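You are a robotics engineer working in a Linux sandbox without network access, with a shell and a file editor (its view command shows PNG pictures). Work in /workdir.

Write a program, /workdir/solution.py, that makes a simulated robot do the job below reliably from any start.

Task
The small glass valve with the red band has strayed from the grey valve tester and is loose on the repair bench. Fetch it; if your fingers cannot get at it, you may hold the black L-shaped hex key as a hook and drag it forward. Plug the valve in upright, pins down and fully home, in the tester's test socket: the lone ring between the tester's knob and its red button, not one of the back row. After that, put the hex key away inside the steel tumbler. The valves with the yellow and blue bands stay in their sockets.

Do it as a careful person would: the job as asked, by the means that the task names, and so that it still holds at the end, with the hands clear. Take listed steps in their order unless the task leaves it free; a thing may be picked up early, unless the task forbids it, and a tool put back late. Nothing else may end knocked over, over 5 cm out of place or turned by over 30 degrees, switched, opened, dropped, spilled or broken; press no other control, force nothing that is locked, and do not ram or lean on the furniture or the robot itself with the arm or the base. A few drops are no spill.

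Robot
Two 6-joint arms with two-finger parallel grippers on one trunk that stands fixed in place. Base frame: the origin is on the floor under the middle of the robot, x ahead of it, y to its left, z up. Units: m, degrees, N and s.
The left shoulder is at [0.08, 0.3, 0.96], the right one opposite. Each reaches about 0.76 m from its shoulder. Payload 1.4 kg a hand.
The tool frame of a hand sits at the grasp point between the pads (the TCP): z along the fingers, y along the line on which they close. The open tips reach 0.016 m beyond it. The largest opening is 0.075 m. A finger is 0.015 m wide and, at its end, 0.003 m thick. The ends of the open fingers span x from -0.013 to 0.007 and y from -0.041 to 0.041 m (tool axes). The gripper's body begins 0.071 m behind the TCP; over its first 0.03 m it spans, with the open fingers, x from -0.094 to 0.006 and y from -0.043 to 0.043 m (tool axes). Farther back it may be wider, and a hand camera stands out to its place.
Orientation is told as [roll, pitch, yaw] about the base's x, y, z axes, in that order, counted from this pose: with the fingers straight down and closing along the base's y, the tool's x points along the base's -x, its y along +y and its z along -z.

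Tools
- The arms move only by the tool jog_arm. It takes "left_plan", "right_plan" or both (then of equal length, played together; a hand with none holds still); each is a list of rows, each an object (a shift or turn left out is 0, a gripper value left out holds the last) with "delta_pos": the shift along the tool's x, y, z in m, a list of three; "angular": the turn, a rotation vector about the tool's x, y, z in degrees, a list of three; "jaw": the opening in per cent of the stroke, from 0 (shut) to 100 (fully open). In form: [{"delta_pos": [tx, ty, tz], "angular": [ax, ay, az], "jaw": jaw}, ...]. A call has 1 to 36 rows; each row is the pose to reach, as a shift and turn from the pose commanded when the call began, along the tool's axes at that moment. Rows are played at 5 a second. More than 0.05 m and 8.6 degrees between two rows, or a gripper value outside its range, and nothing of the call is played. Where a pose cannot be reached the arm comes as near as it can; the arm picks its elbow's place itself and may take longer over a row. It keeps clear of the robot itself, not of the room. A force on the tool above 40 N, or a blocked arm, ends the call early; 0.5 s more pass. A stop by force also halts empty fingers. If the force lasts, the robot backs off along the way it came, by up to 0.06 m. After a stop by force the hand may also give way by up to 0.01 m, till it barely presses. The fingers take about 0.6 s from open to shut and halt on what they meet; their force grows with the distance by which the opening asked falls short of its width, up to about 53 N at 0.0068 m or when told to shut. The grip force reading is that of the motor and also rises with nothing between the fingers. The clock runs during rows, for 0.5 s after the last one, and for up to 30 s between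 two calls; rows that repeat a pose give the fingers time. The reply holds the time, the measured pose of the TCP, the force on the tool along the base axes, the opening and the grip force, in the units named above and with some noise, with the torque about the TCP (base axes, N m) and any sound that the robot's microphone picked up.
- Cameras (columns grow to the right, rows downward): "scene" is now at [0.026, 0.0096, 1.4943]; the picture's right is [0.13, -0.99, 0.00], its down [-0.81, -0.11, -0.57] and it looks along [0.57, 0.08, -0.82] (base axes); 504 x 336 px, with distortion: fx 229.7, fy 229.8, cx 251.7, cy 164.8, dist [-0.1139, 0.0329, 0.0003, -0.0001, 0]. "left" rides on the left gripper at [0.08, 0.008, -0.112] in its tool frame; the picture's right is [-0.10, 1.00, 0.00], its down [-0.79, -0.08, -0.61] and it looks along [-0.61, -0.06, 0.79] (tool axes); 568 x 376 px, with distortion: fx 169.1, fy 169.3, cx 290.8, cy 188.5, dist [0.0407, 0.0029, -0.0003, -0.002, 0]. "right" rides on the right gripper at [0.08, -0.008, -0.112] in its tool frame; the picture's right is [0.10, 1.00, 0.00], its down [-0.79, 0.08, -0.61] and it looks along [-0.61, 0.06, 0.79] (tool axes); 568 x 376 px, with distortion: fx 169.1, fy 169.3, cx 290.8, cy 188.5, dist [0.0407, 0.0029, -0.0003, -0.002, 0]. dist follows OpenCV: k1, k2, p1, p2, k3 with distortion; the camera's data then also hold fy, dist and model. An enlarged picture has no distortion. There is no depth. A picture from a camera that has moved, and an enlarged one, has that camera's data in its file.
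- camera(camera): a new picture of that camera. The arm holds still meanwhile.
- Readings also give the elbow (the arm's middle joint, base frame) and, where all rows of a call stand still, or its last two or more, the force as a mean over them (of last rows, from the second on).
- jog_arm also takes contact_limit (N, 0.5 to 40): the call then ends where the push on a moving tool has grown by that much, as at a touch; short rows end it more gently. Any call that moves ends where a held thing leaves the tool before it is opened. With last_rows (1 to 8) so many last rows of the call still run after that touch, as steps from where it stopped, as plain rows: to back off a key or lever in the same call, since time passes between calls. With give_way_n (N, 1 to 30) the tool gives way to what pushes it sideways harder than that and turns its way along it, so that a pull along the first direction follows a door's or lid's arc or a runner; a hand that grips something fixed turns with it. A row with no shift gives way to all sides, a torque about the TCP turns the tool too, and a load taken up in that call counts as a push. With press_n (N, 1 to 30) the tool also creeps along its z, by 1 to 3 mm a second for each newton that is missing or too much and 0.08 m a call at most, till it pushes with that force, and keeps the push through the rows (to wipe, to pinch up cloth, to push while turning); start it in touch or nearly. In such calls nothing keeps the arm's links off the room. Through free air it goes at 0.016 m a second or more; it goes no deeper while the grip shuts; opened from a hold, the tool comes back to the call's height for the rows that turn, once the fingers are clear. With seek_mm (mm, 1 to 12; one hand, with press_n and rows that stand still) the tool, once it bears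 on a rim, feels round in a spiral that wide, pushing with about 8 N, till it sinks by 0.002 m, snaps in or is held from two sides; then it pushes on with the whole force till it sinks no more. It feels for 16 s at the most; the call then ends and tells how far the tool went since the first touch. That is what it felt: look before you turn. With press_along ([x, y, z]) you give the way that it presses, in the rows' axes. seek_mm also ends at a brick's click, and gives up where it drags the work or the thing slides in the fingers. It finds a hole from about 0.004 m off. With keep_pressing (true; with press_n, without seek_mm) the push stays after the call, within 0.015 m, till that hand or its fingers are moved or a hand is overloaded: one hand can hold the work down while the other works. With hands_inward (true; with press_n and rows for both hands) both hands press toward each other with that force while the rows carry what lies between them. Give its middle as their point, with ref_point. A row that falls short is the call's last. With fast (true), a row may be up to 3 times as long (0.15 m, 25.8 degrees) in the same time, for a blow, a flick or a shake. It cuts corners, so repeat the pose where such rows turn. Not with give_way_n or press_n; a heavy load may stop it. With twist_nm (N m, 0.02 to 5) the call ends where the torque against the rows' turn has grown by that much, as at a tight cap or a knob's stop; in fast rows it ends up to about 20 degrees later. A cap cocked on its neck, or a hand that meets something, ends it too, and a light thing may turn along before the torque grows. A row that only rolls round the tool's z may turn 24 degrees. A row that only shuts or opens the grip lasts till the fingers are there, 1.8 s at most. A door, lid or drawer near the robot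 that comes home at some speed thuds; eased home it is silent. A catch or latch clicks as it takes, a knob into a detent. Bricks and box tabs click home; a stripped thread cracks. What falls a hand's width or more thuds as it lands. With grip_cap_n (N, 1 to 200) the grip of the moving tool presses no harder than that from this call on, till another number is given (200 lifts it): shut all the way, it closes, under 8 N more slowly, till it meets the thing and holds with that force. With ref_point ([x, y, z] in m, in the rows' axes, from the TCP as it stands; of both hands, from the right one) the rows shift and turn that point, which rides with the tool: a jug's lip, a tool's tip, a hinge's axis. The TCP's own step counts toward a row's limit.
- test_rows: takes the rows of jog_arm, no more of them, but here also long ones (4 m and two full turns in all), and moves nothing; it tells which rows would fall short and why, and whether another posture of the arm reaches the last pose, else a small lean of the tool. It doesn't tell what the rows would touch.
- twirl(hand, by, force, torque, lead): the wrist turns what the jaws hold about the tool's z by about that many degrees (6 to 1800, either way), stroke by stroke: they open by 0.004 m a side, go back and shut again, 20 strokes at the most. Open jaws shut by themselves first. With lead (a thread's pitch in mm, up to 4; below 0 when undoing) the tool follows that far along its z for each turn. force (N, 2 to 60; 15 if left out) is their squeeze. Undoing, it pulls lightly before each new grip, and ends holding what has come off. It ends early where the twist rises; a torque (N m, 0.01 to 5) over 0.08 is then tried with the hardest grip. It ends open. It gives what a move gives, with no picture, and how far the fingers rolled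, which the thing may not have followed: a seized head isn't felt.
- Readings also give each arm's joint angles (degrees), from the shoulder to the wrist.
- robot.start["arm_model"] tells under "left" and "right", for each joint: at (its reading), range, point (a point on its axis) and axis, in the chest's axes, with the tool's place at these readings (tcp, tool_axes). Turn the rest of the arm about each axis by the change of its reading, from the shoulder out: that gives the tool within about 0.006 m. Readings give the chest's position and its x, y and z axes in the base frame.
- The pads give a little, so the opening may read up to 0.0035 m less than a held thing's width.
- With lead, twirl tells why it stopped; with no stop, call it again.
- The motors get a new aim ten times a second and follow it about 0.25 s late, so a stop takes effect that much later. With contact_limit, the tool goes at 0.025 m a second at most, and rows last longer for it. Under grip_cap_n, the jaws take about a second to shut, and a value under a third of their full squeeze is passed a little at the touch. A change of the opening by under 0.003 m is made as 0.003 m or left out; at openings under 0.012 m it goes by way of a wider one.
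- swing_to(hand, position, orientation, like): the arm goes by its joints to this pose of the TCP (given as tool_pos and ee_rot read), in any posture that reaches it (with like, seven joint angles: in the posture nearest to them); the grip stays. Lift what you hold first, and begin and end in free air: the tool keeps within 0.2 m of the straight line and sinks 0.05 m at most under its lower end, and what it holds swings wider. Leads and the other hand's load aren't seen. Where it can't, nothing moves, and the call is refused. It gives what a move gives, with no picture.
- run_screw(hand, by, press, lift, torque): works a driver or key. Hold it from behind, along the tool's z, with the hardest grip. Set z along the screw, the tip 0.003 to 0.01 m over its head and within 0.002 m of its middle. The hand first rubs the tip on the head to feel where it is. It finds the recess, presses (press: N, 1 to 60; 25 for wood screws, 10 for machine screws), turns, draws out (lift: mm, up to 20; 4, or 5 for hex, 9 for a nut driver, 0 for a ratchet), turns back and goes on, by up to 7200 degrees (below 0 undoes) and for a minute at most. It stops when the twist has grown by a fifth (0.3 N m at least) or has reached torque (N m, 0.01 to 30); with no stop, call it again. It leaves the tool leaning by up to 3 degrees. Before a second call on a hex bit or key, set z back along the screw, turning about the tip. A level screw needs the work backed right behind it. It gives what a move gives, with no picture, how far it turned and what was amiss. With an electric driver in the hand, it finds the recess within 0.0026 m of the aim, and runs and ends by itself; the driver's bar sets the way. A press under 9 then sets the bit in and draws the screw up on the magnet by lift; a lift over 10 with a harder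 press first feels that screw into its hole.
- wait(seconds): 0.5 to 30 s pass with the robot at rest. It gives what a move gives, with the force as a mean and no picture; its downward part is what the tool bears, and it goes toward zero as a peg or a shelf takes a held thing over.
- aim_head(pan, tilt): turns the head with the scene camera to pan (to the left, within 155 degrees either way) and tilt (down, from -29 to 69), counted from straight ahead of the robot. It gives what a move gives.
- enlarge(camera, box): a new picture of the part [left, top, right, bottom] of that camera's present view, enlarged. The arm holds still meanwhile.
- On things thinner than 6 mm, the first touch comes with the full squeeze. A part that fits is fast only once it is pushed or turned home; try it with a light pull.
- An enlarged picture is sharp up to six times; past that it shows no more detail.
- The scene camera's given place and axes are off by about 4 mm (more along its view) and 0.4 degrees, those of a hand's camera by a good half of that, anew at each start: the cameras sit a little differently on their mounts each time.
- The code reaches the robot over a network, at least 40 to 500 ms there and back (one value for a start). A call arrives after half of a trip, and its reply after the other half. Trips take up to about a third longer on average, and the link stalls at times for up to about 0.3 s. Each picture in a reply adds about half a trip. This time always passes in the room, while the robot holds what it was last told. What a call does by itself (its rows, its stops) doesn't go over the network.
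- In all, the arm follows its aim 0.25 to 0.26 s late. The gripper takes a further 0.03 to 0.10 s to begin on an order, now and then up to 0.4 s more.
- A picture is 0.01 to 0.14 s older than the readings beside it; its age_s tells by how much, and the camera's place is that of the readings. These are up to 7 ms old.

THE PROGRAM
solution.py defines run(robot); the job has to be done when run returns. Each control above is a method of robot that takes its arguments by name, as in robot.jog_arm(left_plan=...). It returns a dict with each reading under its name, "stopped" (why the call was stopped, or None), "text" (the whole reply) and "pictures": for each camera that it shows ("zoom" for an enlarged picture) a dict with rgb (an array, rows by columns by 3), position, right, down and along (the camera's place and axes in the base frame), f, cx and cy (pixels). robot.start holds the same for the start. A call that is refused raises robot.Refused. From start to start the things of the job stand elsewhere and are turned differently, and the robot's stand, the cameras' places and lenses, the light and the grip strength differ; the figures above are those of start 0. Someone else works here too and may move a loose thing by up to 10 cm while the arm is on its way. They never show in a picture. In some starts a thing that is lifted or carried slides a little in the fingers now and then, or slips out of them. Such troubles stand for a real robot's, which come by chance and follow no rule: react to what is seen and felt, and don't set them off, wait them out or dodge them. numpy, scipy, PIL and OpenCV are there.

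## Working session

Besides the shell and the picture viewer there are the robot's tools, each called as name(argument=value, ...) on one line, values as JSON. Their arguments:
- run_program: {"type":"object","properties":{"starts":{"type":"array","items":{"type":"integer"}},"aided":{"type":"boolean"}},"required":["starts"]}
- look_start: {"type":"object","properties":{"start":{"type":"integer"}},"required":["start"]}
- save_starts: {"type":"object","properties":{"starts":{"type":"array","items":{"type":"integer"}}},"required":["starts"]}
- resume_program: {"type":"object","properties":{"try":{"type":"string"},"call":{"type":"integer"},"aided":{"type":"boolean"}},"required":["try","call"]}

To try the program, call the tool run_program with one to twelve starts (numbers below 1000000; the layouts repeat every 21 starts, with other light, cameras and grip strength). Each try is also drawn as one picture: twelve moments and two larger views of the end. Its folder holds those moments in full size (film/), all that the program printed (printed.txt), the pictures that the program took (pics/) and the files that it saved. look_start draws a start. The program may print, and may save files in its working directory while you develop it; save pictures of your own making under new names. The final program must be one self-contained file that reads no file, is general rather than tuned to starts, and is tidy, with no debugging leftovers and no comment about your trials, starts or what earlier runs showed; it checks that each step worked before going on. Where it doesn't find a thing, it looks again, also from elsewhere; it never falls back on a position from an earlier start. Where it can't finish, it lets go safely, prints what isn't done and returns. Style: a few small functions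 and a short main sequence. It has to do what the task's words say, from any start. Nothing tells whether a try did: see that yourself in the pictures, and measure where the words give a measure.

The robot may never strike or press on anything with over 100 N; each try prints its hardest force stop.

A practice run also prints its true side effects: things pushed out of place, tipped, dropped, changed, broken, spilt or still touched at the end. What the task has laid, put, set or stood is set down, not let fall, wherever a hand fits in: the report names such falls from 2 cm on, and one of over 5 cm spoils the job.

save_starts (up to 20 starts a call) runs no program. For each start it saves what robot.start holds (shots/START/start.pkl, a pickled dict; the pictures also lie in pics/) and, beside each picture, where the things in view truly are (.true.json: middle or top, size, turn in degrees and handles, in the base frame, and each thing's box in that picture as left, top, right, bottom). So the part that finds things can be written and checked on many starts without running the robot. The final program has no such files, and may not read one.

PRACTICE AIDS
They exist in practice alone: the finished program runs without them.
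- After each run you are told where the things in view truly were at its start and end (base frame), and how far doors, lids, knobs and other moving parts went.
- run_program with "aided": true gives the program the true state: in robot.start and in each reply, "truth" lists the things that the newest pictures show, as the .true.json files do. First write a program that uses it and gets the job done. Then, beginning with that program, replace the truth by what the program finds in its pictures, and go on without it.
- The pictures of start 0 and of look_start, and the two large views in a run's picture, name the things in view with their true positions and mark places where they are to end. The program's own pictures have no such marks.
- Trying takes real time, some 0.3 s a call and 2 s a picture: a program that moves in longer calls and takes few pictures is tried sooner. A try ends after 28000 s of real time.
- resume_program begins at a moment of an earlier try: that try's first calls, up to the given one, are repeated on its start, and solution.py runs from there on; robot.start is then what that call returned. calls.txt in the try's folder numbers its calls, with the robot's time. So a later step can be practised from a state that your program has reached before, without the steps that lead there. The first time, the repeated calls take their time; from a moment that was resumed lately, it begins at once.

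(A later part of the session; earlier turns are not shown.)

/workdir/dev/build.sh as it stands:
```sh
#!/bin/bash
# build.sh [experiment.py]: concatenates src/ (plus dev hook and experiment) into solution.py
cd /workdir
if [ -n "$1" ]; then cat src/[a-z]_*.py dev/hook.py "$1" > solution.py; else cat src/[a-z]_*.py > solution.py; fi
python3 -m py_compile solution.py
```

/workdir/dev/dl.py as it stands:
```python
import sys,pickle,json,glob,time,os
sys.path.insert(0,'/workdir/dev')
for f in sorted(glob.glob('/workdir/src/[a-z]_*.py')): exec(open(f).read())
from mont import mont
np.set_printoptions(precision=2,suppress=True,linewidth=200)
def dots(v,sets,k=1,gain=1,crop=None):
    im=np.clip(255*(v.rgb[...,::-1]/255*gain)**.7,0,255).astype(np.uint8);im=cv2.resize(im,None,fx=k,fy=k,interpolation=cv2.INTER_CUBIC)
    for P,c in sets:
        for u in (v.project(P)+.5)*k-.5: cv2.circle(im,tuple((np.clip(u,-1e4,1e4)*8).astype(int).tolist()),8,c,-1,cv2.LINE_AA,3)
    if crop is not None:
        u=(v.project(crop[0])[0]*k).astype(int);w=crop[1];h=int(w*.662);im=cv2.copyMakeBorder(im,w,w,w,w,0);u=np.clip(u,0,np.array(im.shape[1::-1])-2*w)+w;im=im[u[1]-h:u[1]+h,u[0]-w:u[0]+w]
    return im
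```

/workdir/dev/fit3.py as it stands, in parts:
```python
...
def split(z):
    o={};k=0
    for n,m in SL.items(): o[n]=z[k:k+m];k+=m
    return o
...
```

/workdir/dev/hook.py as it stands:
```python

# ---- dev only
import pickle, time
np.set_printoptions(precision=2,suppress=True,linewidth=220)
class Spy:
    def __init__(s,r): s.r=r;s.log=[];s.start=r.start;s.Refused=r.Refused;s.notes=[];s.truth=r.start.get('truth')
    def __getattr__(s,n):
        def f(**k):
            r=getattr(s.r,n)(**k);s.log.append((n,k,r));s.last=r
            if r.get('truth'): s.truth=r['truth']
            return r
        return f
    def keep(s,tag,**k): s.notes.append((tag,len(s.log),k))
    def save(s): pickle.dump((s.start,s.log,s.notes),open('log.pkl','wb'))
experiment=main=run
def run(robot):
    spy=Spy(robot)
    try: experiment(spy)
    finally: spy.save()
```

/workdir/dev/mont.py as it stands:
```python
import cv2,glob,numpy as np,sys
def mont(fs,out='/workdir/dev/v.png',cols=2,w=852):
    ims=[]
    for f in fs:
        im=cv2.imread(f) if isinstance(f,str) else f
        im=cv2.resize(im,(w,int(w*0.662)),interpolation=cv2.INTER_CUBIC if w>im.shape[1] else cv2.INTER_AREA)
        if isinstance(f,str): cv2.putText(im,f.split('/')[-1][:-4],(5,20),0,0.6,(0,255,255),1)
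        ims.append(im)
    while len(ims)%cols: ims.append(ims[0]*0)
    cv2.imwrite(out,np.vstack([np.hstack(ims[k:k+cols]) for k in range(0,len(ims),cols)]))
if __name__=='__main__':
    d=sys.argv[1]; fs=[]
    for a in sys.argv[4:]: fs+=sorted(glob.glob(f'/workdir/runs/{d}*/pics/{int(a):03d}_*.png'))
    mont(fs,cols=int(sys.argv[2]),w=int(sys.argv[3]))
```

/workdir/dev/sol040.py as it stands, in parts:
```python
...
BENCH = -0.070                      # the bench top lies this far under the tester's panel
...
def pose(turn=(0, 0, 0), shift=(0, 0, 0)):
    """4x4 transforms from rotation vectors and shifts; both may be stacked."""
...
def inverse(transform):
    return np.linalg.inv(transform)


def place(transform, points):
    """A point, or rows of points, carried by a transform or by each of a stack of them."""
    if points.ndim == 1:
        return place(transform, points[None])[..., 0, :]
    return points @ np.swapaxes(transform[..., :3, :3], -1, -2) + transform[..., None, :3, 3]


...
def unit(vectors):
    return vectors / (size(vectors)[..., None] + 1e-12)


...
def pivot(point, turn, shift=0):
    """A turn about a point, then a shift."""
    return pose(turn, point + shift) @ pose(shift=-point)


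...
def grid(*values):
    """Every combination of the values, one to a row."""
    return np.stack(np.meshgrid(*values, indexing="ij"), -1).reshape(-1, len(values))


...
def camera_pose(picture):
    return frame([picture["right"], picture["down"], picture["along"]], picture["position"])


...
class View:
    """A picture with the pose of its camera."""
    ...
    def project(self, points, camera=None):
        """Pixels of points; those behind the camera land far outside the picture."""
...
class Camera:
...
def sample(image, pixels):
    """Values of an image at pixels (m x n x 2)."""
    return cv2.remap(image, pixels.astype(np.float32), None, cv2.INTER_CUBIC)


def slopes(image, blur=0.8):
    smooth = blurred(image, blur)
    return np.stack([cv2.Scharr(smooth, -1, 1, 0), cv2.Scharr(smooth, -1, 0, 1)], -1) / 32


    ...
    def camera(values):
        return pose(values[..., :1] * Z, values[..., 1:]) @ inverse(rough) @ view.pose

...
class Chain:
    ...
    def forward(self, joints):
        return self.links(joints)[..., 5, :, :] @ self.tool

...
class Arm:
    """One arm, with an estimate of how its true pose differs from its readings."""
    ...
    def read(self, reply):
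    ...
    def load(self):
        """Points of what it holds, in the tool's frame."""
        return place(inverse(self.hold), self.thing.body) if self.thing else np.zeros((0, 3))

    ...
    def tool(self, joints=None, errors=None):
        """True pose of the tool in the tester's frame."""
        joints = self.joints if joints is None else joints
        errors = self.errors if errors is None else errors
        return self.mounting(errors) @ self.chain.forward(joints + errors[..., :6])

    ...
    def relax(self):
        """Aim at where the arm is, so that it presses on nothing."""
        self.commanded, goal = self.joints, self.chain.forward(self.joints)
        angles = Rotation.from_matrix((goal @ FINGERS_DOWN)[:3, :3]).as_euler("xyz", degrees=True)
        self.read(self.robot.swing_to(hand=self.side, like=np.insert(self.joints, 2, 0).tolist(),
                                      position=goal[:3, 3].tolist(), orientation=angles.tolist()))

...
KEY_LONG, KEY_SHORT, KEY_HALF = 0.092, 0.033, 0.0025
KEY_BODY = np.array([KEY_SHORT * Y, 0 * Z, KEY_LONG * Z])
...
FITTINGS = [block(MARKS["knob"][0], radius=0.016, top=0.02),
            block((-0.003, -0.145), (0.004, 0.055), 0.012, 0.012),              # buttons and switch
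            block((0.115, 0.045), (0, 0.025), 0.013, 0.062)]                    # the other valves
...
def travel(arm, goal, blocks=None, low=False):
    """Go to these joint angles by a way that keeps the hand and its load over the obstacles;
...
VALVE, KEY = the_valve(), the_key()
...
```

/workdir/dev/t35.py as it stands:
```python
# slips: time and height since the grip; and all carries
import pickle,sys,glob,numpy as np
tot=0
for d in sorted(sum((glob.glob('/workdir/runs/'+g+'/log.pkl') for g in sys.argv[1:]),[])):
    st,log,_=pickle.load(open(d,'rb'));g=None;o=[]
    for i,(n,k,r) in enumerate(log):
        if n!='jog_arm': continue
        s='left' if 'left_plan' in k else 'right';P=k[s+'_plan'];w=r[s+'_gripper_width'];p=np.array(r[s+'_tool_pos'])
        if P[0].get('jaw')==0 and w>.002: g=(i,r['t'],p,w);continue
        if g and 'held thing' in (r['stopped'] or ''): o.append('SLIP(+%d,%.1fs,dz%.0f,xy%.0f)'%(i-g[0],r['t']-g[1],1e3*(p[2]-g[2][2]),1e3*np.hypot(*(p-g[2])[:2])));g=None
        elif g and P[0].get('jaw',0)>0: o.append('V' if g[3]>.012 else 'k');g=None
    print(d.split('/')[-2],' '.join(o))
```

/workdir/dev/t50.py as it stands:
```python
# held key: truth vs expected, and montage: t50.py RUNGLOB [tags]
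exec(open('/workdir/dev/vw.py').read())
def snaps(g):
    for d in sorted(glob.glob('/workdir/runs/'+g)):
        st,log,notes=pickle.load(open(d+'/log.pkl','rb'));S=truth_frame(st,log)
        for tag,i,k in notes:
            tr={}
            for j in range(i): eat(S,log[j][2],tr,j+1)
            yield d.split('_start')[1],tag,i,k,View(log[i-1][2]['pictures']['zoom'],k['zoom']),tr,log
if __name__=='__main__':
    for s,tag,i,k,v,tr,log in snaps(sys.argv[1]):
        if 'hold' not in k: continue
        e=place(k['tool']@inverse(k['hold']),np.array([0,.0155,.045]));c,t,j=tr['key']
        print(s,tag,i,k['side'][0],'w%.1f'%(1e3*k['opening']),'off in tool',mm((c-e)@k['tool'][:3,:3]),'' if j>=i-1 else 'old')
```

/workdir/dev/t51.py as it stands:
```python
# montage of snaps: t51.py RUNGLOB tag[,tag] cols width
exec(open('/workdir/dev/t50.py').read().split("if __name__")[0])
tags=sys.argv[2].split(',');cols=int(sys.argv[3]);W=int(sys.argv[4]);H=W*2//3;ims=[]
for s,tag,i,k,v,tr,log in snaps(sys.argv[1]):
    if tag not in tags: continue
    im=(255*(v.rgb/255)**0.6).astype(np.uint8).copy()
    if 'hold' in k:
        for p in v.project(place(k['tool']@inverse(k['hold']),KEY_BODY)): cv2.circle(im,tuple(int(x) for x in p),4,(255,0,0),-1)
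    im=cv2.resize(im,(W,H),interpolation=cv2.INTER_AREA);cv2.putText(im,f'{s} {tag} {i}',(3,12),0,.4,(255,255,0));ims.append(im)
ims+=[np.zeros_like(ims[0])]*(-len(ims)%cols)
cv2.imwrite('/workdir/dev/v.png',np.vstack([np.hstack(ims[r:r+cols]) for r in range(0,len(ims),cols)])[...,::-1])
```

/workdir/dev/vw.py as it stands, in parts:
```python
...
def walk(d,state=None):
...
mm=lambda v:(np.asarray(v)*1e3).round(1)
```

resume_program(try="040_start205", call=132, aided=true)

```text
start 205: the program ran to its end; ended at 334 s after 3 calls; force stops 0; side effects: hex key is still touched; picture: runs/044_start205/film.png
truly, at the start (base frame, m): banded valve middle [0.7, 0.22, 0.853], turned 0.0 degrees; valve tester test socket middle [0.626, -0.04, 0.892], turned -90.0 degrees; hex key middle [0.549, 0.299, 0.822], turned -119.0 degrees; steel tumbler middle [0.53, -0.089, 0.864], turned 135.0 degrees; pickup winder crank middle [0.548, -0.47, 0.895], turned to 0.0 degrees (shut 0.0, open 360.0); valve tester power switch middle [0.626, -0.24, 0.896], turned to -7.0 degrees (shut -7.0, open 7.0); shorts test button middle [0.621, -0.185, 0.894], slid to -0.0 (shut 0.0, open 0.003); turns counter reset button middle [0.608, -0.44, 0.944], slid to -0.0 (shut 0.0, open 0.003); emission test button middle [0.621, -0.13, 0.894], slid to -0.0 (shut 0.0, open 0.003); small parts drawer middle [0.636, 0.4, 0.716], slid to 0.0 (shut 0.0, open 0.3); heater voltage knob middle [0.626, 0.055, 0.899], turned to 0.0 degrees (shut 0.0, open 120.0); pickup bobbin middle [0.716, -0.44, 0.895], turned to 0.0 degrees (shut 0.0, open 360.0); string drawer middle [0.636, -0.1, 0.716], slid to 0.0 (shut 0.0, open 0.3); soldering iron middle [0.781, 0.43, 0.863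], turned -90.0 degrees; solder reel middle [0.766, 0.32, 0.834], turned 0.0 degrees; soldering iron stand middle [0.756, 0.43, 0.846], turned -90.0 degrees
truly, at the end (base frame, m): banded valve middle [0.626, -0.04, 0.918], turned -23.0 degrees; hex key middle [0.572, -0.111, 1.016], turned -39.0 degrees; steel tumbler middle [0.53, -0.089, 0.864], turned 135.0 degrees; emission test button middle [0.621, -0.13, 0.894], slid to -0.0 (shut 0.0, open 0.003); shorts test button middle [0.621, -0.185, 0.894], slid to -0.0 (shut 0.0, open 0.003); valve tester power switch middle [0.626, -0.24, 0.896], turned to -7.0 degrees (shut -7.0, open 7.0); banded valve middle [0.741, -0.02, 0.918], turned -90.0 degrees; emission meter needle middle [0.724, -0.127, 0.894], turned to -0.0 degrees (shut 0.0, open 80.0); banded valve middle [0.741, 0.03, 0.918], turned -90.0 degrees; pickup winder crank middle [0.548, -0.47, 0.895], turned to 0.0 degrees (shut 0.0, open 360.0); string drawer middle [0.636, -0.1, 0.716], slid to 0.0 (shut 0.0, open 0.3); crimping lever middle [0.599, -0.65, 1.007], turned to -50.0 degrees (shut -50.0, open 3.0); current limit knob middle [0.897, -0.06, 0.948], turned to 135.0 degrees (shut 0.0, open 270.0); turns counter reset button middle [0.608, -0.44, 0.944], slid to -0.0 (shut 0.0, open 0.003); supply voltage knob middle [0.897, 0.01, 0.944], turned to 0.0 degrees (shut 0.0, open 210.0); dummy load switch middle [0.9, -0.235, 0.952], turned to -7.0 degrees (shut -7.0, open 7.0)
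truly, parts that move: pickup winder crank turns from 0 (shut) to 360 (open) degrees: 0 at the start, 0 to 0 on the way, 0 at the end; valve tester power switch turns from -7 (shut) to 7 (open) degrees: -7 at the start, -7 to -7 on the way, -7 at the end; shorts test button slides from 0 (shut) to 3 (open) mm: -0 at the start, -0 to -0 on the way, -0 at the end; turns counter reset button slides from 0 (shut) to 3 (open) mm: -0 at the start, -0 to -0 on the way, -0 at the end; emission test button slides from 0 (shut) to 3 (open) mm: -0 at the start, -0 to -0 on the way, -0 at the end; small parts drawer slides from 0 (shut) to 300 (open) mm: 0 at the start, 0 to 0 on the way, 0 at the end; heater voltage knob turns from 0 (shut) to 120 (open) degrees: 0 at the start, 0 to 0 on the way, 0 at the end; pickup bobbin turns from 0 (shut) to 360 (open) degrees: 0 at the start, 0 to 0 on the way, 0 at the end
332.3 [0.5474, -0.0702, 1.0265] [-8.6, -64.4, -30.7] 0.0044 [36.0, 32.6, 0.0, 74.2, 8.5, 86.2, 2.3]
{'centre': [0.572, -0.111, 1.015], 'yaw': -39.0, 'tilt': 103}
{'centre': [0.572, -0.111, 1.016], 'yaw': -39.0, 'tilt': 103}
```

```bash
cd /workdir && cp dev/sol040.py solution.py; ls runs | tail -4
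```

```text
041_start207
042_start205
043_start205
044_start205
```

```bash
cd /workdir
cat > dev/t52.py <<'E'
exec(open('/workdir/dev/vw.py').read())
for i,tag,v,tr,a in walk('041_start205'):
    if a is not None:
        arm=a
        if i>30: a.calibrated=True
st,log,notes=pickle.load(open('/workdir/runs/041_start205/log.pkl','rb'))
k=[k for t,i,k in notes if t=='lifted'][0]
arm.thing,arm.hold,arm.opening=KEY,k['hold'],.0043
print('errors',arm.errors[:9].round(1),'key dir in tool',inverse(arm.hold)[:3,2].round(2))
q0=np.array([-4.7,47.8,70.4,66.8,70.1,88.1]);q1=np.array([7.2,12.2,131.5,-28.8,86.8,3.8])
arm.commanded=arm.joints=q0
def go(*st,pace=0):
    print(len(st),'stations')
    p=[q0]
    for s in st:
        n=max(1,int(np.abs(s-p[-1]).max()/10));p+=list(np.linspace(p[-1],s,n+1)[1:])
    for q in p: print(q.round(0),'tcp',mm(arm.tool(q)[:3,3]).round(),'bend',mm(place(arm.tool(q),arm.load)[1]).round(),'short',mm(place(arm.tool(q),arm.load)[0]).round())
arm.go=go
travel(arm,q1,FITTINGS,low=True)
E
python3 dev/t52.py; python3 - <<'E'
import pickle,cv2,numpy as np
ims=[]
for r in('042','043'):
    s,a,b,c=pickle.load(open(f'/workdir/runs/{r}_start205/log.pkl','rb'))
    ims.append(np.hstack([cv2.resize(x,(568,376)) for x in(a['pictures']['left']['rgb'],b['pictures']['zoom']['rgb'],c['pictures']['scene']['rgb'])]))
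cv2.imwrite('/workdir/dev/v.png',(255*(np.vstack(ims)/255)**.6).astype(np.uint8)[...,::-1])
E
```

```text
errors [-0.5 -0.5  0.1 -4.4 -0.4 -4.3  0.5  0.   0.1] key dir in tool [-0.94  0.   -0.35]
5 stations
[-5. 48. 70. 67. 70. 88.] tcp [-126.  278.  -27.] bend [-126.  198.  -46.] short [-93. 197. -44.]
[-5. 48. 70. 67. 70. 88.] tcp [-126.  278.  -27.] bend [-126.  198.  -46.] short [-93. 197. -44.]
[-3. 43. 77. 56. 72. 79.] tcp [-120.  274.  -23.] bend [-130.  196.  -47.] short [-98. 189. -40.]
[-2. 38. 84. 46. 74. 69.] tcp [-114.  271.  -17.] bend [-132.  197.  -50.] short [-103.  185.  -38.]
[-1. 33. 91. 35. 76. 60.] tcp [-109.  268.   -9.] bend [-130.  201.  -52.] short [-107.  184.  -37.]
[ 1. 29. 98. 24. 78. 51.] tcp [-104.  266.    2.] bend [-125.  208.  -53.] short [-109.  186.  -35.]
[  2.  24. 104.  14.  79.  41.] tcp [-100.  265.   15.] bend [-118.  217.  -49.] short [-107.  190.  -32.]
[  3.  19. 111.   3.  81.  32.] tcp [-98. 265.  32.] bend [-108.  227.  -40.] short [-104.  198.  -26.]
[  5.  14. 118.  -8.  83.  23.] tcp [-99. 265.  53.] bend [-98. 239. -25.] short [-99. 208. -14.]
[  6.   9. 125. -18.  85.  13.] tcp [-104.  266.   77.] bend [-90. 251.  -3.] short [-94. 219.   3.]
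[  7.   5. 132. -29.  87.   4.] tcp [-113.  269.  104.] bend [-85. 264.  26.] short [-91. 231.  26.]
[  7.   7. 132. -29.  87.   4.] tcp [-112.  269.   84.] bend [-88. 264.   5.] short [-94. 232.   5.]
[  7.  10. 132. -29.  87.   4.] tcp [-112.  269.   64.] bend [-91. 265. -16.] short [-97. 232. -16.]
[  7.  12. 132. -29.  87.   4.] tcp [-112.  269.   44.] bend [-94. 266. -37.] short [-100.  233.  -36.]
```

View /workdir/dev/v.png

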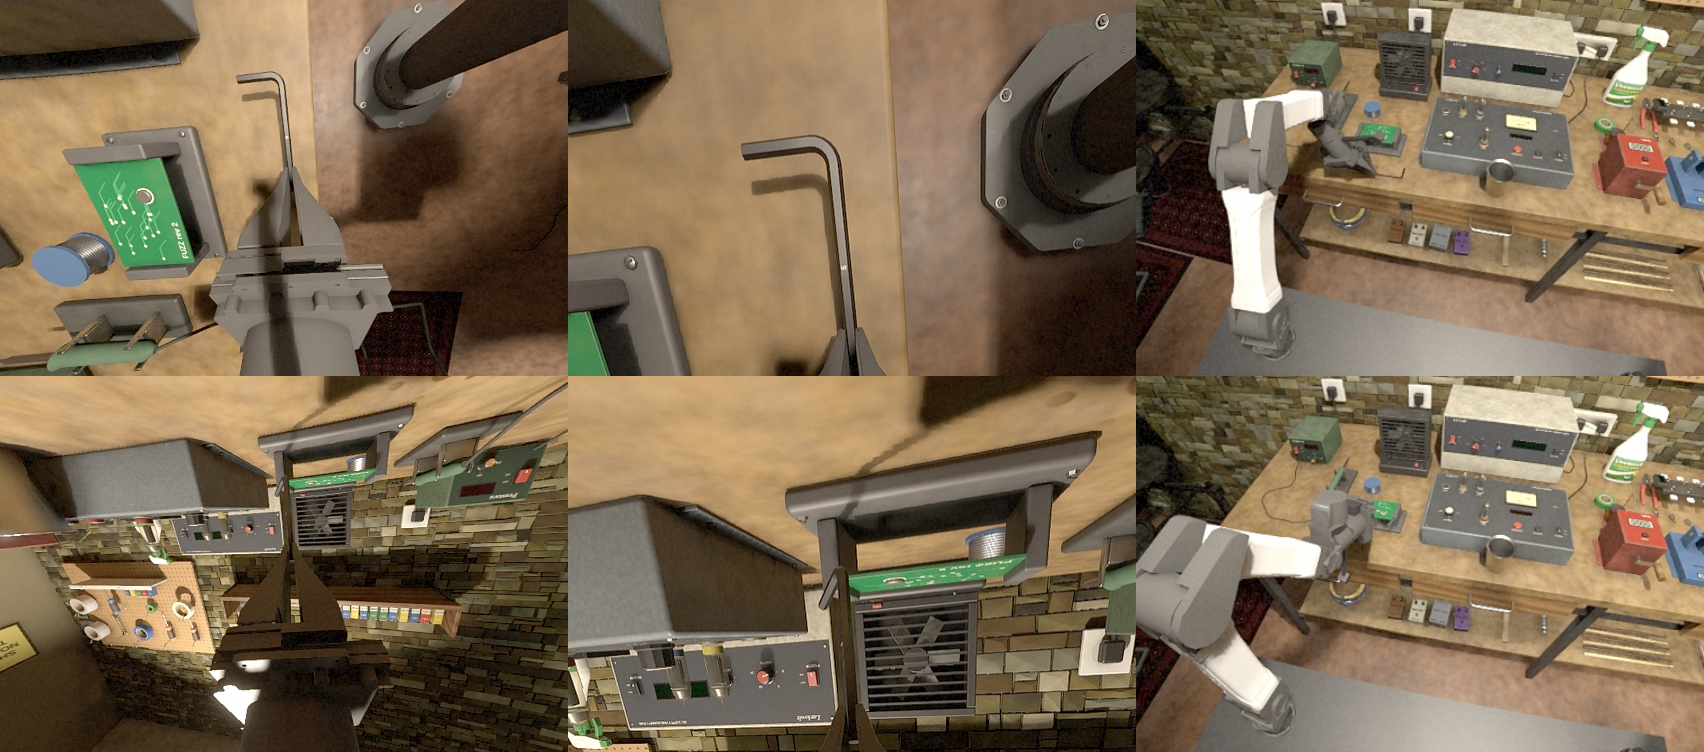

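```bash
cd /workdir && cat > dev/x3.py <<'E'
def experiment(robot):
    arm=Arm(robot,'left');arm.relax();q0=arm.joints.copy();top=np.array([7.2,5,131.5,-28.8,86.8,3.8])
    def tell():
        t=[t for t in robot.camera(camera='left').get('truth') or [] if t['name']=='hex key']
        print(arm.joints.round(0),(arm.chain.forward(arm.joints)[:3,3]*1e3).round(),[(t['centre'],t['yaw'],t['tilt']) for t in t],round(arm.opening*1e3,1))
    tell()
    try:
        for q in np.linspace(q0,top,8)[1:]: arm.go(q);tell()
    except Trouble as e: print(e);tell()
E
dev/build.sh dev/x3.py
```

```text
(no output)
```

resume_program(try="040_start205", call=129, aided=true)

```text
start 205: the program crashed; ended at 317 s after 0 calls; force stops 0; side effects: hex key is still touched; picture: runs/045_start205/film.png
truly, at the start (base frame, m): banded valve middle [0.7, 0.22, 0.853], turned 0.0 degrees; valve tester test socket middle [0.626, -0.04, 0.892], turned -90.0 degrees; hex key middle [0.549, 0.299, 0.822], turned -119.0 degrees; steel tumbler middle [0.53, -0.089, 0.864], turned 135.0 degrees; pickup winder crank middle [0.548, -0.47, 0.895], turned to 0.0 degrees (shut 0.0, open 360.0); valve tester power switch middle [0.626, -0.24, 0.896], turned to -7.0 degrees (shut -7.0, open 7.0); shorts test button middle [0.621, -0.185, 0.894], slid to -0.0 (shut 0.0, open 0.003); turns counter reset button middle [0.608, -0.44, 0.944], slid to -0.0 (shut 0.0, open 0.003); emission test button middle [0.621, -0.13, 0.894], slid to -0.0 (shut 0.0, open 0.003); small parts drawer middle [0.636, 0.4, 0.716], slid to 0.0 (shut 0.0, open 0.3); heater voltage knob middle [0.626, 0.055, 0.899], turned to 0.0 degrees (shut 0.0, open 120.0); pickup bobbin middle [0.716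, -0.44, 0.895], turned to 0.0 degrees (shut 0.0, open 360.0); string drawer middle [0.636, -0.1, 0.716], slid to 0.0 (shut 0.0, open 0.3); soldering iron middle [0.781, 0.43, 0.863], turned -90.0 degrees; solder reel middle [0.766, 0.32, 0.834], turned 0.0 degrees; soldering iron stand middle [0.756, 0.43, 0.846], turned -90.0 degrees
truly, at the end (base frame, m): banded valve middle [0.626, -0.04, 0.918], turned -23.0 degrees; hex key middle [0.516, 0.204, 0.847], turned -90.0 degrees; steel tumbler middle [0.53, -0.089, 0.864], turned 135.0 degrees; heater voltage knob middle [0.626, 0.055, 0.899], turned to 0.0 degrees (shut 0.0, open 120.0); small parts drawer middle [0.636, 0.4, 0.716], slid to 0.0 (shut 0.0, open 0.3); solder reel middle [0.766, 0.32, 0.834], turned 0.0 degrees; soldering iron middle [0.781, 0.43, 0.863], turned -90.0 degrees; soldering iron stand middle [0.756, 0.43, 0.846], turned -90.0 degrees; banded valve middle [0.741, 0.03, 0.918], turned -90.0 degrees; pickup winder crank middle [0.548, -0.47, 0.895], turned to 0.0 degrees (shut 0.0, open 360.0); crimping lever middle [0.599, -0.65, 1.007], turned to -50.0 degrees (shut -50.0, open 3.0); banded valve middle [0.741, -0.02, 0.918], turned -90.0 degrees; turns counter reset button middle [0.608, -0.44, 0.944], slid to -0.0 (shut 0.0, open 0.003); iron cord middle [0.667, 0.572, 0.826]; emission test button middle [0.621, -0.13, 0.894], slid to -0.0 (shut 0.0, open 0.003); string drawer middle [0.636, -0.1, 0.716], slid to 0.0 (shut 0.0, open 0.3)
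truly, parts that move: pickup winder crank turns from 0 (shut) to 360 (open) degrees: 0 at the start, 0 to 0 on the way, 0 at the end; valve tester power switch turns from -7 (shut) to 7 (open) degrees: -7 at the start, -7 to -7 on the way, -7 at the end; shorts test button slides from 0 (shut) to 3 (open) mm: -0 at the start, -0 to -0 on the way, -0 at the end; turns counter reset button slides from 0 (shut) to 3 (open) mm: -0 at the start, -0 to -0 on the way, -0 at the end; emission test button slides from 0 (shut) to 3 (open) mm: -0 at the start, -0 to -0 on the way, -0 at the end; small parts drawer slides from 0 (shut) to 300 (open) mm: 0 at the start, 0 to 0 on the way, 0 at the end; heater voltage knob turns from 0 (shut) to 120 (open) degrees: 0 at the start, 0 to 0 on the way, 0 at the end; pickup bobbin turns from 0 (shut) to 360 (open) degrees: 0 at the start, 0 to 0 on the way, 0 at the end
Traceback (most recent call last):
  File "solution.py", line 1488, in run
    try: experiment(spy)
         ~~~~~~~~~~^^^^^
  File "solution.py", line 1491, in experiment
    arm=Arm(robot,'left');arm.relax();q0=arm.joints.copy();top=np.array([7.2,5,131.5,-28.8,86.8,3.8])
  File "solution.py", line 413, in __init__
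    self.mount = inverse(self.chain.tool) @ camera_pose(robot.start["pictures"][side])
                                                        ~~~~~~~~~~~~~~~~~~~~~~~^^^^^^
KeyError: 'left'
```

```bash
cd /workdir && cp dev/sol040.py solution.py
```

```text
(no output)
```

```bash
cd /workdir && python3 - <<'E'
p='dev/x3.py';s=open(p).read()
s=s.replace("    arm=Arm(robot,'left');","    now=robot.start;robot.start=pickle.load(open('/workdir/runs/041_start205/log.pkl','rb'))[0]\n    arm=Arm(robot,'left');arm.read(now);arm.joints=np.array([-4.7,47.8,70.4,66.8,70.1,88.1]);")
open(p,'w').write(s)
E
dev/build.sh dev/x3.py
```

```text
(no output)
```

resume_program(try="040_start205", call=129, aided=true)

```text
start 205: the program ran to its end; ended at 333 s after 13 calls; force stops 0; side effects: none; picture: runs/046_start205/film.png
truly, at the start (base frame, m): banded valve middle [0.7, 0.22, 0.853], turned 0.0 degrees; valve tester test socket middle [0.626, -0.04, 0.892], turned -90.0 degrees; hex key middle [0.549, 0.299, 0.822], turned -119.0 degrees; steel tumbler middle [0.53, -0.089, 0.864], turned 135.0 degrees; pickup winder crank middle [0.548, -0.47, 0.895], turned to 0.0 degrees (shut 0.0, open 360.0); valve tester power switch middle [0.626, -0.24, 0.896], turned to -7.0 degrees (shut -7.0, open 7.0); shorts test button middle [0.621, -0.185, 0.894], slid to -0.0 (shut 0.0, open 0.003); turns counter reset button middle [0.608, -0.44, 0.944], slid to -0.0 (shut 0.0, open 0.003); emission test button middle [0.621, -0.13, 0.894], slid to -0.0 (shut 0.0, open 0.003); small parts drawer middle [0.636, 0.4, 0.716], slid to 0.0 (shut 0.0, open 0.3); heater voltage knob middle [0.626, 0.055, 0.899], turned to 0.0 degrees (shut 0.0, open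 120.0); pickup bobbin middle [0.716, -0.44, 0.895], turned to 0.0 degrees (shut 0.0, open 360.0); string drawer middle [0.636, -0.1, 0.716], slid to 0.0 (shut 0.0, open 0.3); soldering iron middle [0.781, 0.43, 0.863], turned -90.0 degrees; solder reel middle [0.766, 0.32, 0.834], turned 0.0 degrees; soldering iron stand middle [0.756, 0.43, 0.846], turned -90.0 degrees
truly, at the end (base frame, m): banded valve middle [0.626, -0.04, 0.918], turned -23.0 degrees; valve tester test socket middle [0.626, -0.04, 0.892], turned -90.0 degrees; hex key middle [0.556, 0.244, 0.822], turned -77.0 degrees; steel tumbler middle [0.53, -0.089, 0.864], turned 135.0 degrees; heater voltage knob middle [0.626, 0.055, 0.899], turned to 0.0 degrees (shut 0.0, open 120.0); solder reel middle [0.766, 0.32, 0.834], turned 0.0 degrees; banded valve middle [0.741, 0.03, 0.918], turned -90.0 degrees; small parts drawer middle [0.636, 0.4, 0.716], slid to 0.0 (shut 0.0, open 0.3); soldering iron middle [0.781, 0.43, 0.863], turned -90.0 degrees; soldering iron stand middle [0.756, 0.43, 0.846], turned -90.0 degrees; banded valve middle [0.741, -0.02, 0.918], turned -90.0 degrees; pickup winder crank middle [0.548, -0.47, 0.895], turned to 0.0 degrees (shut 0.0, open 360.0); crimping lever middle [0.599, -0.65, 1.007], turned to -50.0 degrees (shut -50.0, open 3.0); emission test button middle [0.621, -0.13, 0.894], slid to -0.0 (shut 0.0, open 0.003); turns counter reset button middle [0.608, -0.44, 0.944], slid to -0.0 (shut 0.0, open 0.003); iron cord middle [0.667, 0.572, 0.826]
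truly, parts that move: pickup winder crank turns from 0 (shut) to 360 (open) degrees: 0 at the start, 0 to 0 on the way, 0 at the end; valve tester power switch turns from -7 (shut) to 7 (open) degrees: -7 at the start, -7 to -7 on the way, -7 at the end; shorts test button slides from 0 (shut) to 3 (open) mm: -0 at the start, -0 to -0 on the way, -0 at the end; turns counter reset button slides from 0 (shut) to 3 (open) mm: -0 at the start, -0 to -0 on the way, -0 at the end; emission test button slides from 0 (shut) to 3 (open) mm: -0 at the start, -0 to -0 on the way, -0 at the end; small parts drawer slides from 0 (shut) to 300 (open) mm: 0 at the start, 0 to 0 on the way, 0 at the end; heater voltage knob turns from 0 (shut) to 120 (open) degrees: 0 at the start, 0 to 0 on the way, 0 at the end; pickup bobbin turns from 0 (shut) to 360 (open) degrees: 0 at the start, 0 to 0 on the way, 0 at the end
[-5. 48. 70. 67. 70. 88.] [506. 239. 859.] [([0.516, 0.204, 0.847], -90.0, 2)] 4.3
[-3. 43. 78. 54. 72. 76.] [514. 234. 858.] [([0.52, 0.199, 0.848], -102.0, 17)] 4.3
[-2. 37. 88. 40. 75. 64.] [520. 230. 864.] [([0.522, 0.195, 0.854], -112.0, 31)] 4.3
[ 0. 30. 96. 26. 77. 52.] [525. 227. 873.] [([0.524, 0.192, 0.863], -120.0, 46)] 4.3
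[  2.  24. 105.  13.  79.  40.] [530. 226. 889.] [([0.528, 0.195, 0.876], -124.0, 59)] 4.3
the left arm stopped: stopped in row 4 (left hand): the held thing left the tool; the commanded pose is now the measured one
[  4.  18. 114.  -1.  82.  28.] [535. 225. 910.] [([0.556, 0.244, 0.822], -77.0, 0)] 0.0
```

```bash
cd /workdir && cp dev/sol040.py solution.py
```

```text
(no output)
```

```bash
cd /workdir
cat dev/dl.py; cat > dev/k1.py <<'E'
def key_edges(view, slope, keys):
    """How well the view shows the edges of these keys, whatever is behind them."""
    def fit(points, way):
        pixels = view.project(place(keys, points))
        normals = unit(view.project(place(keys, points + 1e-4 * way)) - pixels)[..., ::-1] * [1, -1]
        return pixels, normals
    def edge(pixels, normals):
        found = np.stack([sample(s, pixels) for s in slope])
        across, strength = ((found * normals).sum(-1) ** 2).sum(0), (found ** 2).sum((0, -1))
        return ((2 * across - strength) / (strength + EPS ** 2)).mean(-1)
    def bar(way, a, b):
        points = np.outer(np.linspace(a, b, 6), way)
        pixels, normals = fit(points, way)
        half = (0.0022 * view.lens[0,0] / place(inverse(view.pose) @ keys, points)[..., 2:]) * normals
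        return edge(pixels + half, normals), edge(pixels - half, normals)
    long_, short = bar(Z, 0.012, 0.05), bar(Y, 0.011, KEY_SHORT - 0.002)
    over = bar(Y, KEY_SHORT + 0.002, KEY_SHORT + 0.005)
    end = edge(*fit(KEY_SHORT * Y + np.outer([-0.001, 0, 0.001], Z), Z))
    return np.stack([sum(long_) / 2, sum(short) / 2, end, -np.maximum(sum(over) / 2, 0)], -1)
EPS=0.02
def candidates(tool, hold):
    turn, along, side, roll = grid(np.arange(-30, 111, 5), np.arange(-0.008, 0.0081, 0.0008), np.arange(-0.003, 0.0031, 0.00075), [0,-60,60]).T
    nominal = inverse(hold); pinch = place(nominal, (KEY_LONG - 0.01) * Z)
    keys = pivot(pinch, np.outer(-turn, Y), np.outer(side, Y)) @ nominal @ pose(np.outer(roll, Z), np.outer(along, Z))
    return tool @ keys, np.c_[turn, along*1e3, side*1e3, roll]
E
cat > dev/t53.py <<'E'
exec(open('/workdir/dev/t50.py').read().split("if __name__")[0]);exec(open('/workdir/dev/k1.py').read())
def data(g):
    out=[]
    for s,tag,i,k,v,tr,log in snaps(g):
        if 'hold' in k and place(k['tool']@inverse(k['hold']),0*Z)[2]>BENCH+.017: out.append((f'{s} {tag} {i}',k['tool'],k['hold'],v))
    return out
D=data(sys.argv[1])
st,log,notes=pickle.load(open('/workdir/runs/041_start205/log.pkl','rb'));k=[k for t,i,k in notes if t=='upended'][0]
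mount=inverse(k['tool'])@k['whole']
for r in('043','044'):
    s,a,b,c=pickle.load(open(f'/workdir/runs/{r}_start205/log.pkl','rb'));p=b['pictures']['zoom']
    D.append((r,np.eye(4),k['hold'],View(p,mount@inverse(camera_pose(a['pictures']['left']))@camera_pose(p))))
ims=[]
for name,tool,hold,v in D:
    slope=[slopes(np.log(v.rgb[...,c]+10),0.0004*v.lens[0,0]/0.13) for c in(0,2)]
    keys,P=candidates(tool,hold);parts=key_edges(v,slope,keys);sc=parts@[1,1.5,.7,.7]/3.2
    near=(np.abs(P[:,0])<=10)&(P[:,3]==0);a=np.argmax(np.where(near,sc,-9));b=np.argmax(np.where(~near&((np.abs(P[:,0])>15)|(P[:,3]!=0)),sc,-9))
    print('%-16s near %.2f'%(name,sc[a]),P[a].round(1),parts[a].round(1),' far %.2f'%sc[b],P[b].round(0))
    im=(255*(v.rgb/255)**0.6).astype(np.uint8).copy()
    for j,col in((a,(0,255,0)),(b,(255,0,0))): cv2.polylines(im,[v.project(place(keys[j],KEY_BODY)).astype(np.int32)],False,col,1)
    im=cv2.resize(im,(378,252),interpolation=cv2.INTER_AREA);cv2.putText(im,name,(3,12),0,.4,(255,255,0));ims.append(im)
ims+=[np.zeros_like(ims[0])]*(-len(ims)%5)
cv2.imwrite('/workdir/dev/v.png',np.vstack([np.hstack(ims[r:r+5]) for r in range(0,len(ims),5)])[...,::-1])
E
python3 dev/t53.py '041*'
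```

```text
import sys,pickle,json,glob,time,os
sys.path.insert(0,'/workdir/dev')
for f in sorted(glob.glob('/workdir/src/[a-z]_*.py')): exec(open(f).read())
from mont import mont
np.set_printoptions(precision=2,suppress=True,linewidth=200)
def dots(v,sets,k=1,gain=1,crop=None):
    im=np.clip(255*(v.rgb[...,::-1]/255*gain)**.7,0,255).astype(np.uint8);im=cv2.resize(im,None,fx=k,fy=k,interpolation=cv2.INTER_CUBIC)
    for P,c in sets:
        for u in (v.project(P)+.5)*k-.5: cv2.circle(im,tuple((np.clip(u,-1e4,1e4)*8).astype(int).tolist()),8,c,-1,cv2.LINE_AA,3)
    if crop is not None:
        u=(v.project(crop[0])[0]*k).astype(int);w=crop[1];h=int(w*.662);im=cv2.copyMakeBorder(im,w,w,w,w,0);u=np.clip(u,0,np.array(im.shape[1::-1])-2*w)+w;im=im[u[1]-h:u[1]+h,u[0]-w:u[0]+w]
    return im
116 lifted 73    near 0.98 [ 0.  -4.   0.7  0. ] [ 1.  1.  1. -0.]  far 0.74 [-20.   2.  -2. -60.]
116 upended 76   near 0.81 [-5.  -3.2  0.7  0. ] [ 0.9  0.9  0.8 -0.3]  far 0.65 [-20.   0.  -2. -60.]
116 over 80      near 0.78 [-5.  -2.4  0.7  0. ] [ 1.   1.   0.7 -0.6]  far 0.73 [20.  7. -0.  0.]
121 lifted 96    near 0.94 [-5.  -2.4 -0.   0. ] [ 0.9  1.   0.9 -0. ]  far 0.90 [-20.   0.  -3. -60.]
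121 upended 99   near 0.91 [-5.  -2.4 -0.8  0. ] [ 0.8  1.   0.9 -0.1]  far 0.71 [70. -5. -2. 60.]
121 over 103     near 0.80 [-5.  -2.4 -0.8  0. ] [ 0.9  0.8  0.9 -0.2]  far 0.72 [30.  3. -2.  0.]
121 over 110     near 0.15 [-5.  -4.8  3.   0. ] [ 0.3 -0.1  0.3 -0. ]  far 0.49 [ 50.  -6.   3. -60.]
130 lifted 53    near 0.90 [ 0. -4. -0.  0.] [ 1.   0.8  1.  -0. ]  far 0.65 [-30.   3.   1. -60.]
130 upended 56   near 0.68 [-5.   0.8  2.2  0. ] [ 0.8  0.8  0.6 -0.5]  far 0.67 [-25.   6.   2.  60.]
130 over 60      near 0.86 [-5.   1.6  0.7  0. ] [ 0.9  1.   0.8 -0.2]  far 0.72 [45. -2. -2.  0.]
130 over 66      near 0.27 [ 0.  -0.8  3.   0. ] [ 0.6 -0.   0.4 -0. ]  far 0.50 [ 50.  -6.   1. -60.]
149 lifted 77    near 0.94 [ 5.   7.2 -0.   0. ] [ 1.   0.9  1.  -0. ]  far 0.79 [-20.   8.  -1. -60.]
149 upended 80   near 0.94 [-5.  -4.8  0.7  0. ] [ 0.9  1.   0.9 -0. ]  far 0.69 [-20.  -2.  -2. -60.]
149 over 84      near 0.83 [-5.  -4.8 -0.8  0. ] [ 0.7  1.   0.8 -0. ]  far 0.72 [-25.  -2.   1.   0.]
149 over 90      near 0.30 [-10.   -1.6  -3.    0. ] [ 0.6 -0.1  0.7 -0. ]  far 0.42 [40.  6. -3. 60.]
184 lifted 71    near 0.96 [10.   7.2 -3.   0. ] [ 1.   0.9  1.  -0. ]  far 0.85 [-20.   2.  -3. -60.]
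184 lifted 96    near 0.95 [ 0.  -0.8 -0.8  0. ] [ 0.9  1.   1.  -0. ]  far 0.92 [-20.   3.  -3. -60.]
184 upended 99   near 0.95 [-5.  -1.6  1.5  0. ] [ 0.9  1.   0.9 -0. ]  far 0.73 [70. -5.  2. 60.]
184 over 103     near 0.79 [-5.  -1.6  1.5  0. ] [ 0.9  1.   0.6 -0.3]  far 0.69 [45.  7. -1.  0.]
184 over 109     near 0.17 [-10.  -8.  -3.   0.] [ 0.3 -0.   0.4 -0. ]  far 0.55 [ 40.  -1.   3. -60.]
202 lifted 114   near 0.93 [ 0.  -3.2 -0.8  0. ] [ 0.9  0.9  1.  -0. ]  far 0.69 [ 40.  -8.  -2. -60.]
202 upended 117  near 0.90 [ 0.  -2.4 -0.   0. ] [ 0.9  0.8  1.  -0. ]  far 0.70 [ 65.  -5.   2. -60.]
202 over 121     near 0.89 [ 0.  -3.2 -0.   0. ] [ 0.9  1.   0.8 -0.1]  far 0.75 [ 65.  -8.  -2. -60.]
202 over 127     near 0.14 [-10.   -1.6  -2.3   0. ] [ 0.1 -0.   0.6 -0. ]  far 0.40 [40.  1.  2. 60.]
205 lifted 72    near 0.98 [-5.  -0.8 -0.   0. ] [ 1.  1.  1. -0.]  far 0.91 [-20.   1.  -3. -60.]
205 upended 75   near 0.88 [ 0.  -2.4 -1.5  0. ] [ 0.8  1.   0.9 -0.1]  far 0.73 [50. -1.  1. 60.]
205 over 79      near 0.74 [10.  -1.6 -0.   0. ] [ 0.9  0.6  0.9 -0. ]  far 0.77 [-20.   2.   1.   0.]
207 lifted 42    near 0.95 [ 0.   7.2 -0.   0. ] [ 0.9  1.   0.9 -0. ]  far 0.89 [-20.   7.  -2. -60.]
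207 upended 45   near 0.77 [-5.  -3.2 -0.8  0. ] [ 0.9  0.9  0.3 -0. ]  far 0.80 [-20.   1.   1.   0.]
207 over 49      near 0.90 [-5.  -3.2 -1.5  0. ] [ 0.9  0.9  0.9 -0. ]  far 0.68 [55.  0. -3.  0.]
043              near 0.47 [10.   4.8 -3.   0. ] [ 0.8  0.4  0.1 -0. ]  far 0.85 [25.  4.  1. 60.]
044              near 0.60 [0.  2.4 1.5 0. ] [ 0.6  0.4  0.9 -0. ]  far 0.73 [25. -6.  1. 60.]
```

```bash
cd /workdir && python3 dev/t35.py '03[1-9]*' '041*' | grep SLIP
```

```text
032_start123 V SLIP(+1,2.3s,dz26,xy6) SLIP(+1,2.5s,dz26,xy8) k k
034_start130 V SLIP(+2,5.0s,dz104,xy19) SLIP(+1,2.2s,dz53,xy3) k SLIP(+1,2.4s,dz55,xy2) SLIP(+1,1.9s,dz55,xy2) k k
034_start132 V SLIP(+1,2.2s,dz47,xy2) k
034_start136 V SLIP(+1,2.3s,dz52,xy1) k
034_start142 V k SLIP(+1,1.8s,dz47,xy2) k
035_start130 V SLIP(+1,2.7s,dz52,xy1) k SLIP(+2,5.7s,dz99,xy81) SLIP(+1,2.4s,dz50,xy1)
035_start141 V SLIP(+1,2.4s,dz46,xy1) k k
036_start145 V V SLIP(+1,2.5s,dz52,xy1) k
036_start149 V k SLIP(+1,2.5s,dz62,xy3) SLIP(+2,4.4s,dz137,xy7)
037_start149 V k SLIP(+2,6.8s,dz97,xy37) k k
039_start184 V SLIP(+1,2.4s,dz23,xy1) k SLIP(+2,6.4s,dz89,xy33) k
041_start116 SLIP(+1,2.6s,dz22,xy1) k
041_start121 SLIP(+2,4.5s,dz26,xy72) k k
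041_start149 SLIP(+2,3.7s,dz31,xy65) k
041_start184 k SLIP(+4,6.7s,dz86,xy30) k
```

```bash
cd /workdir && python3 dev/t51.py '041*' scene,above 4 400
```

```text
(no output)
```

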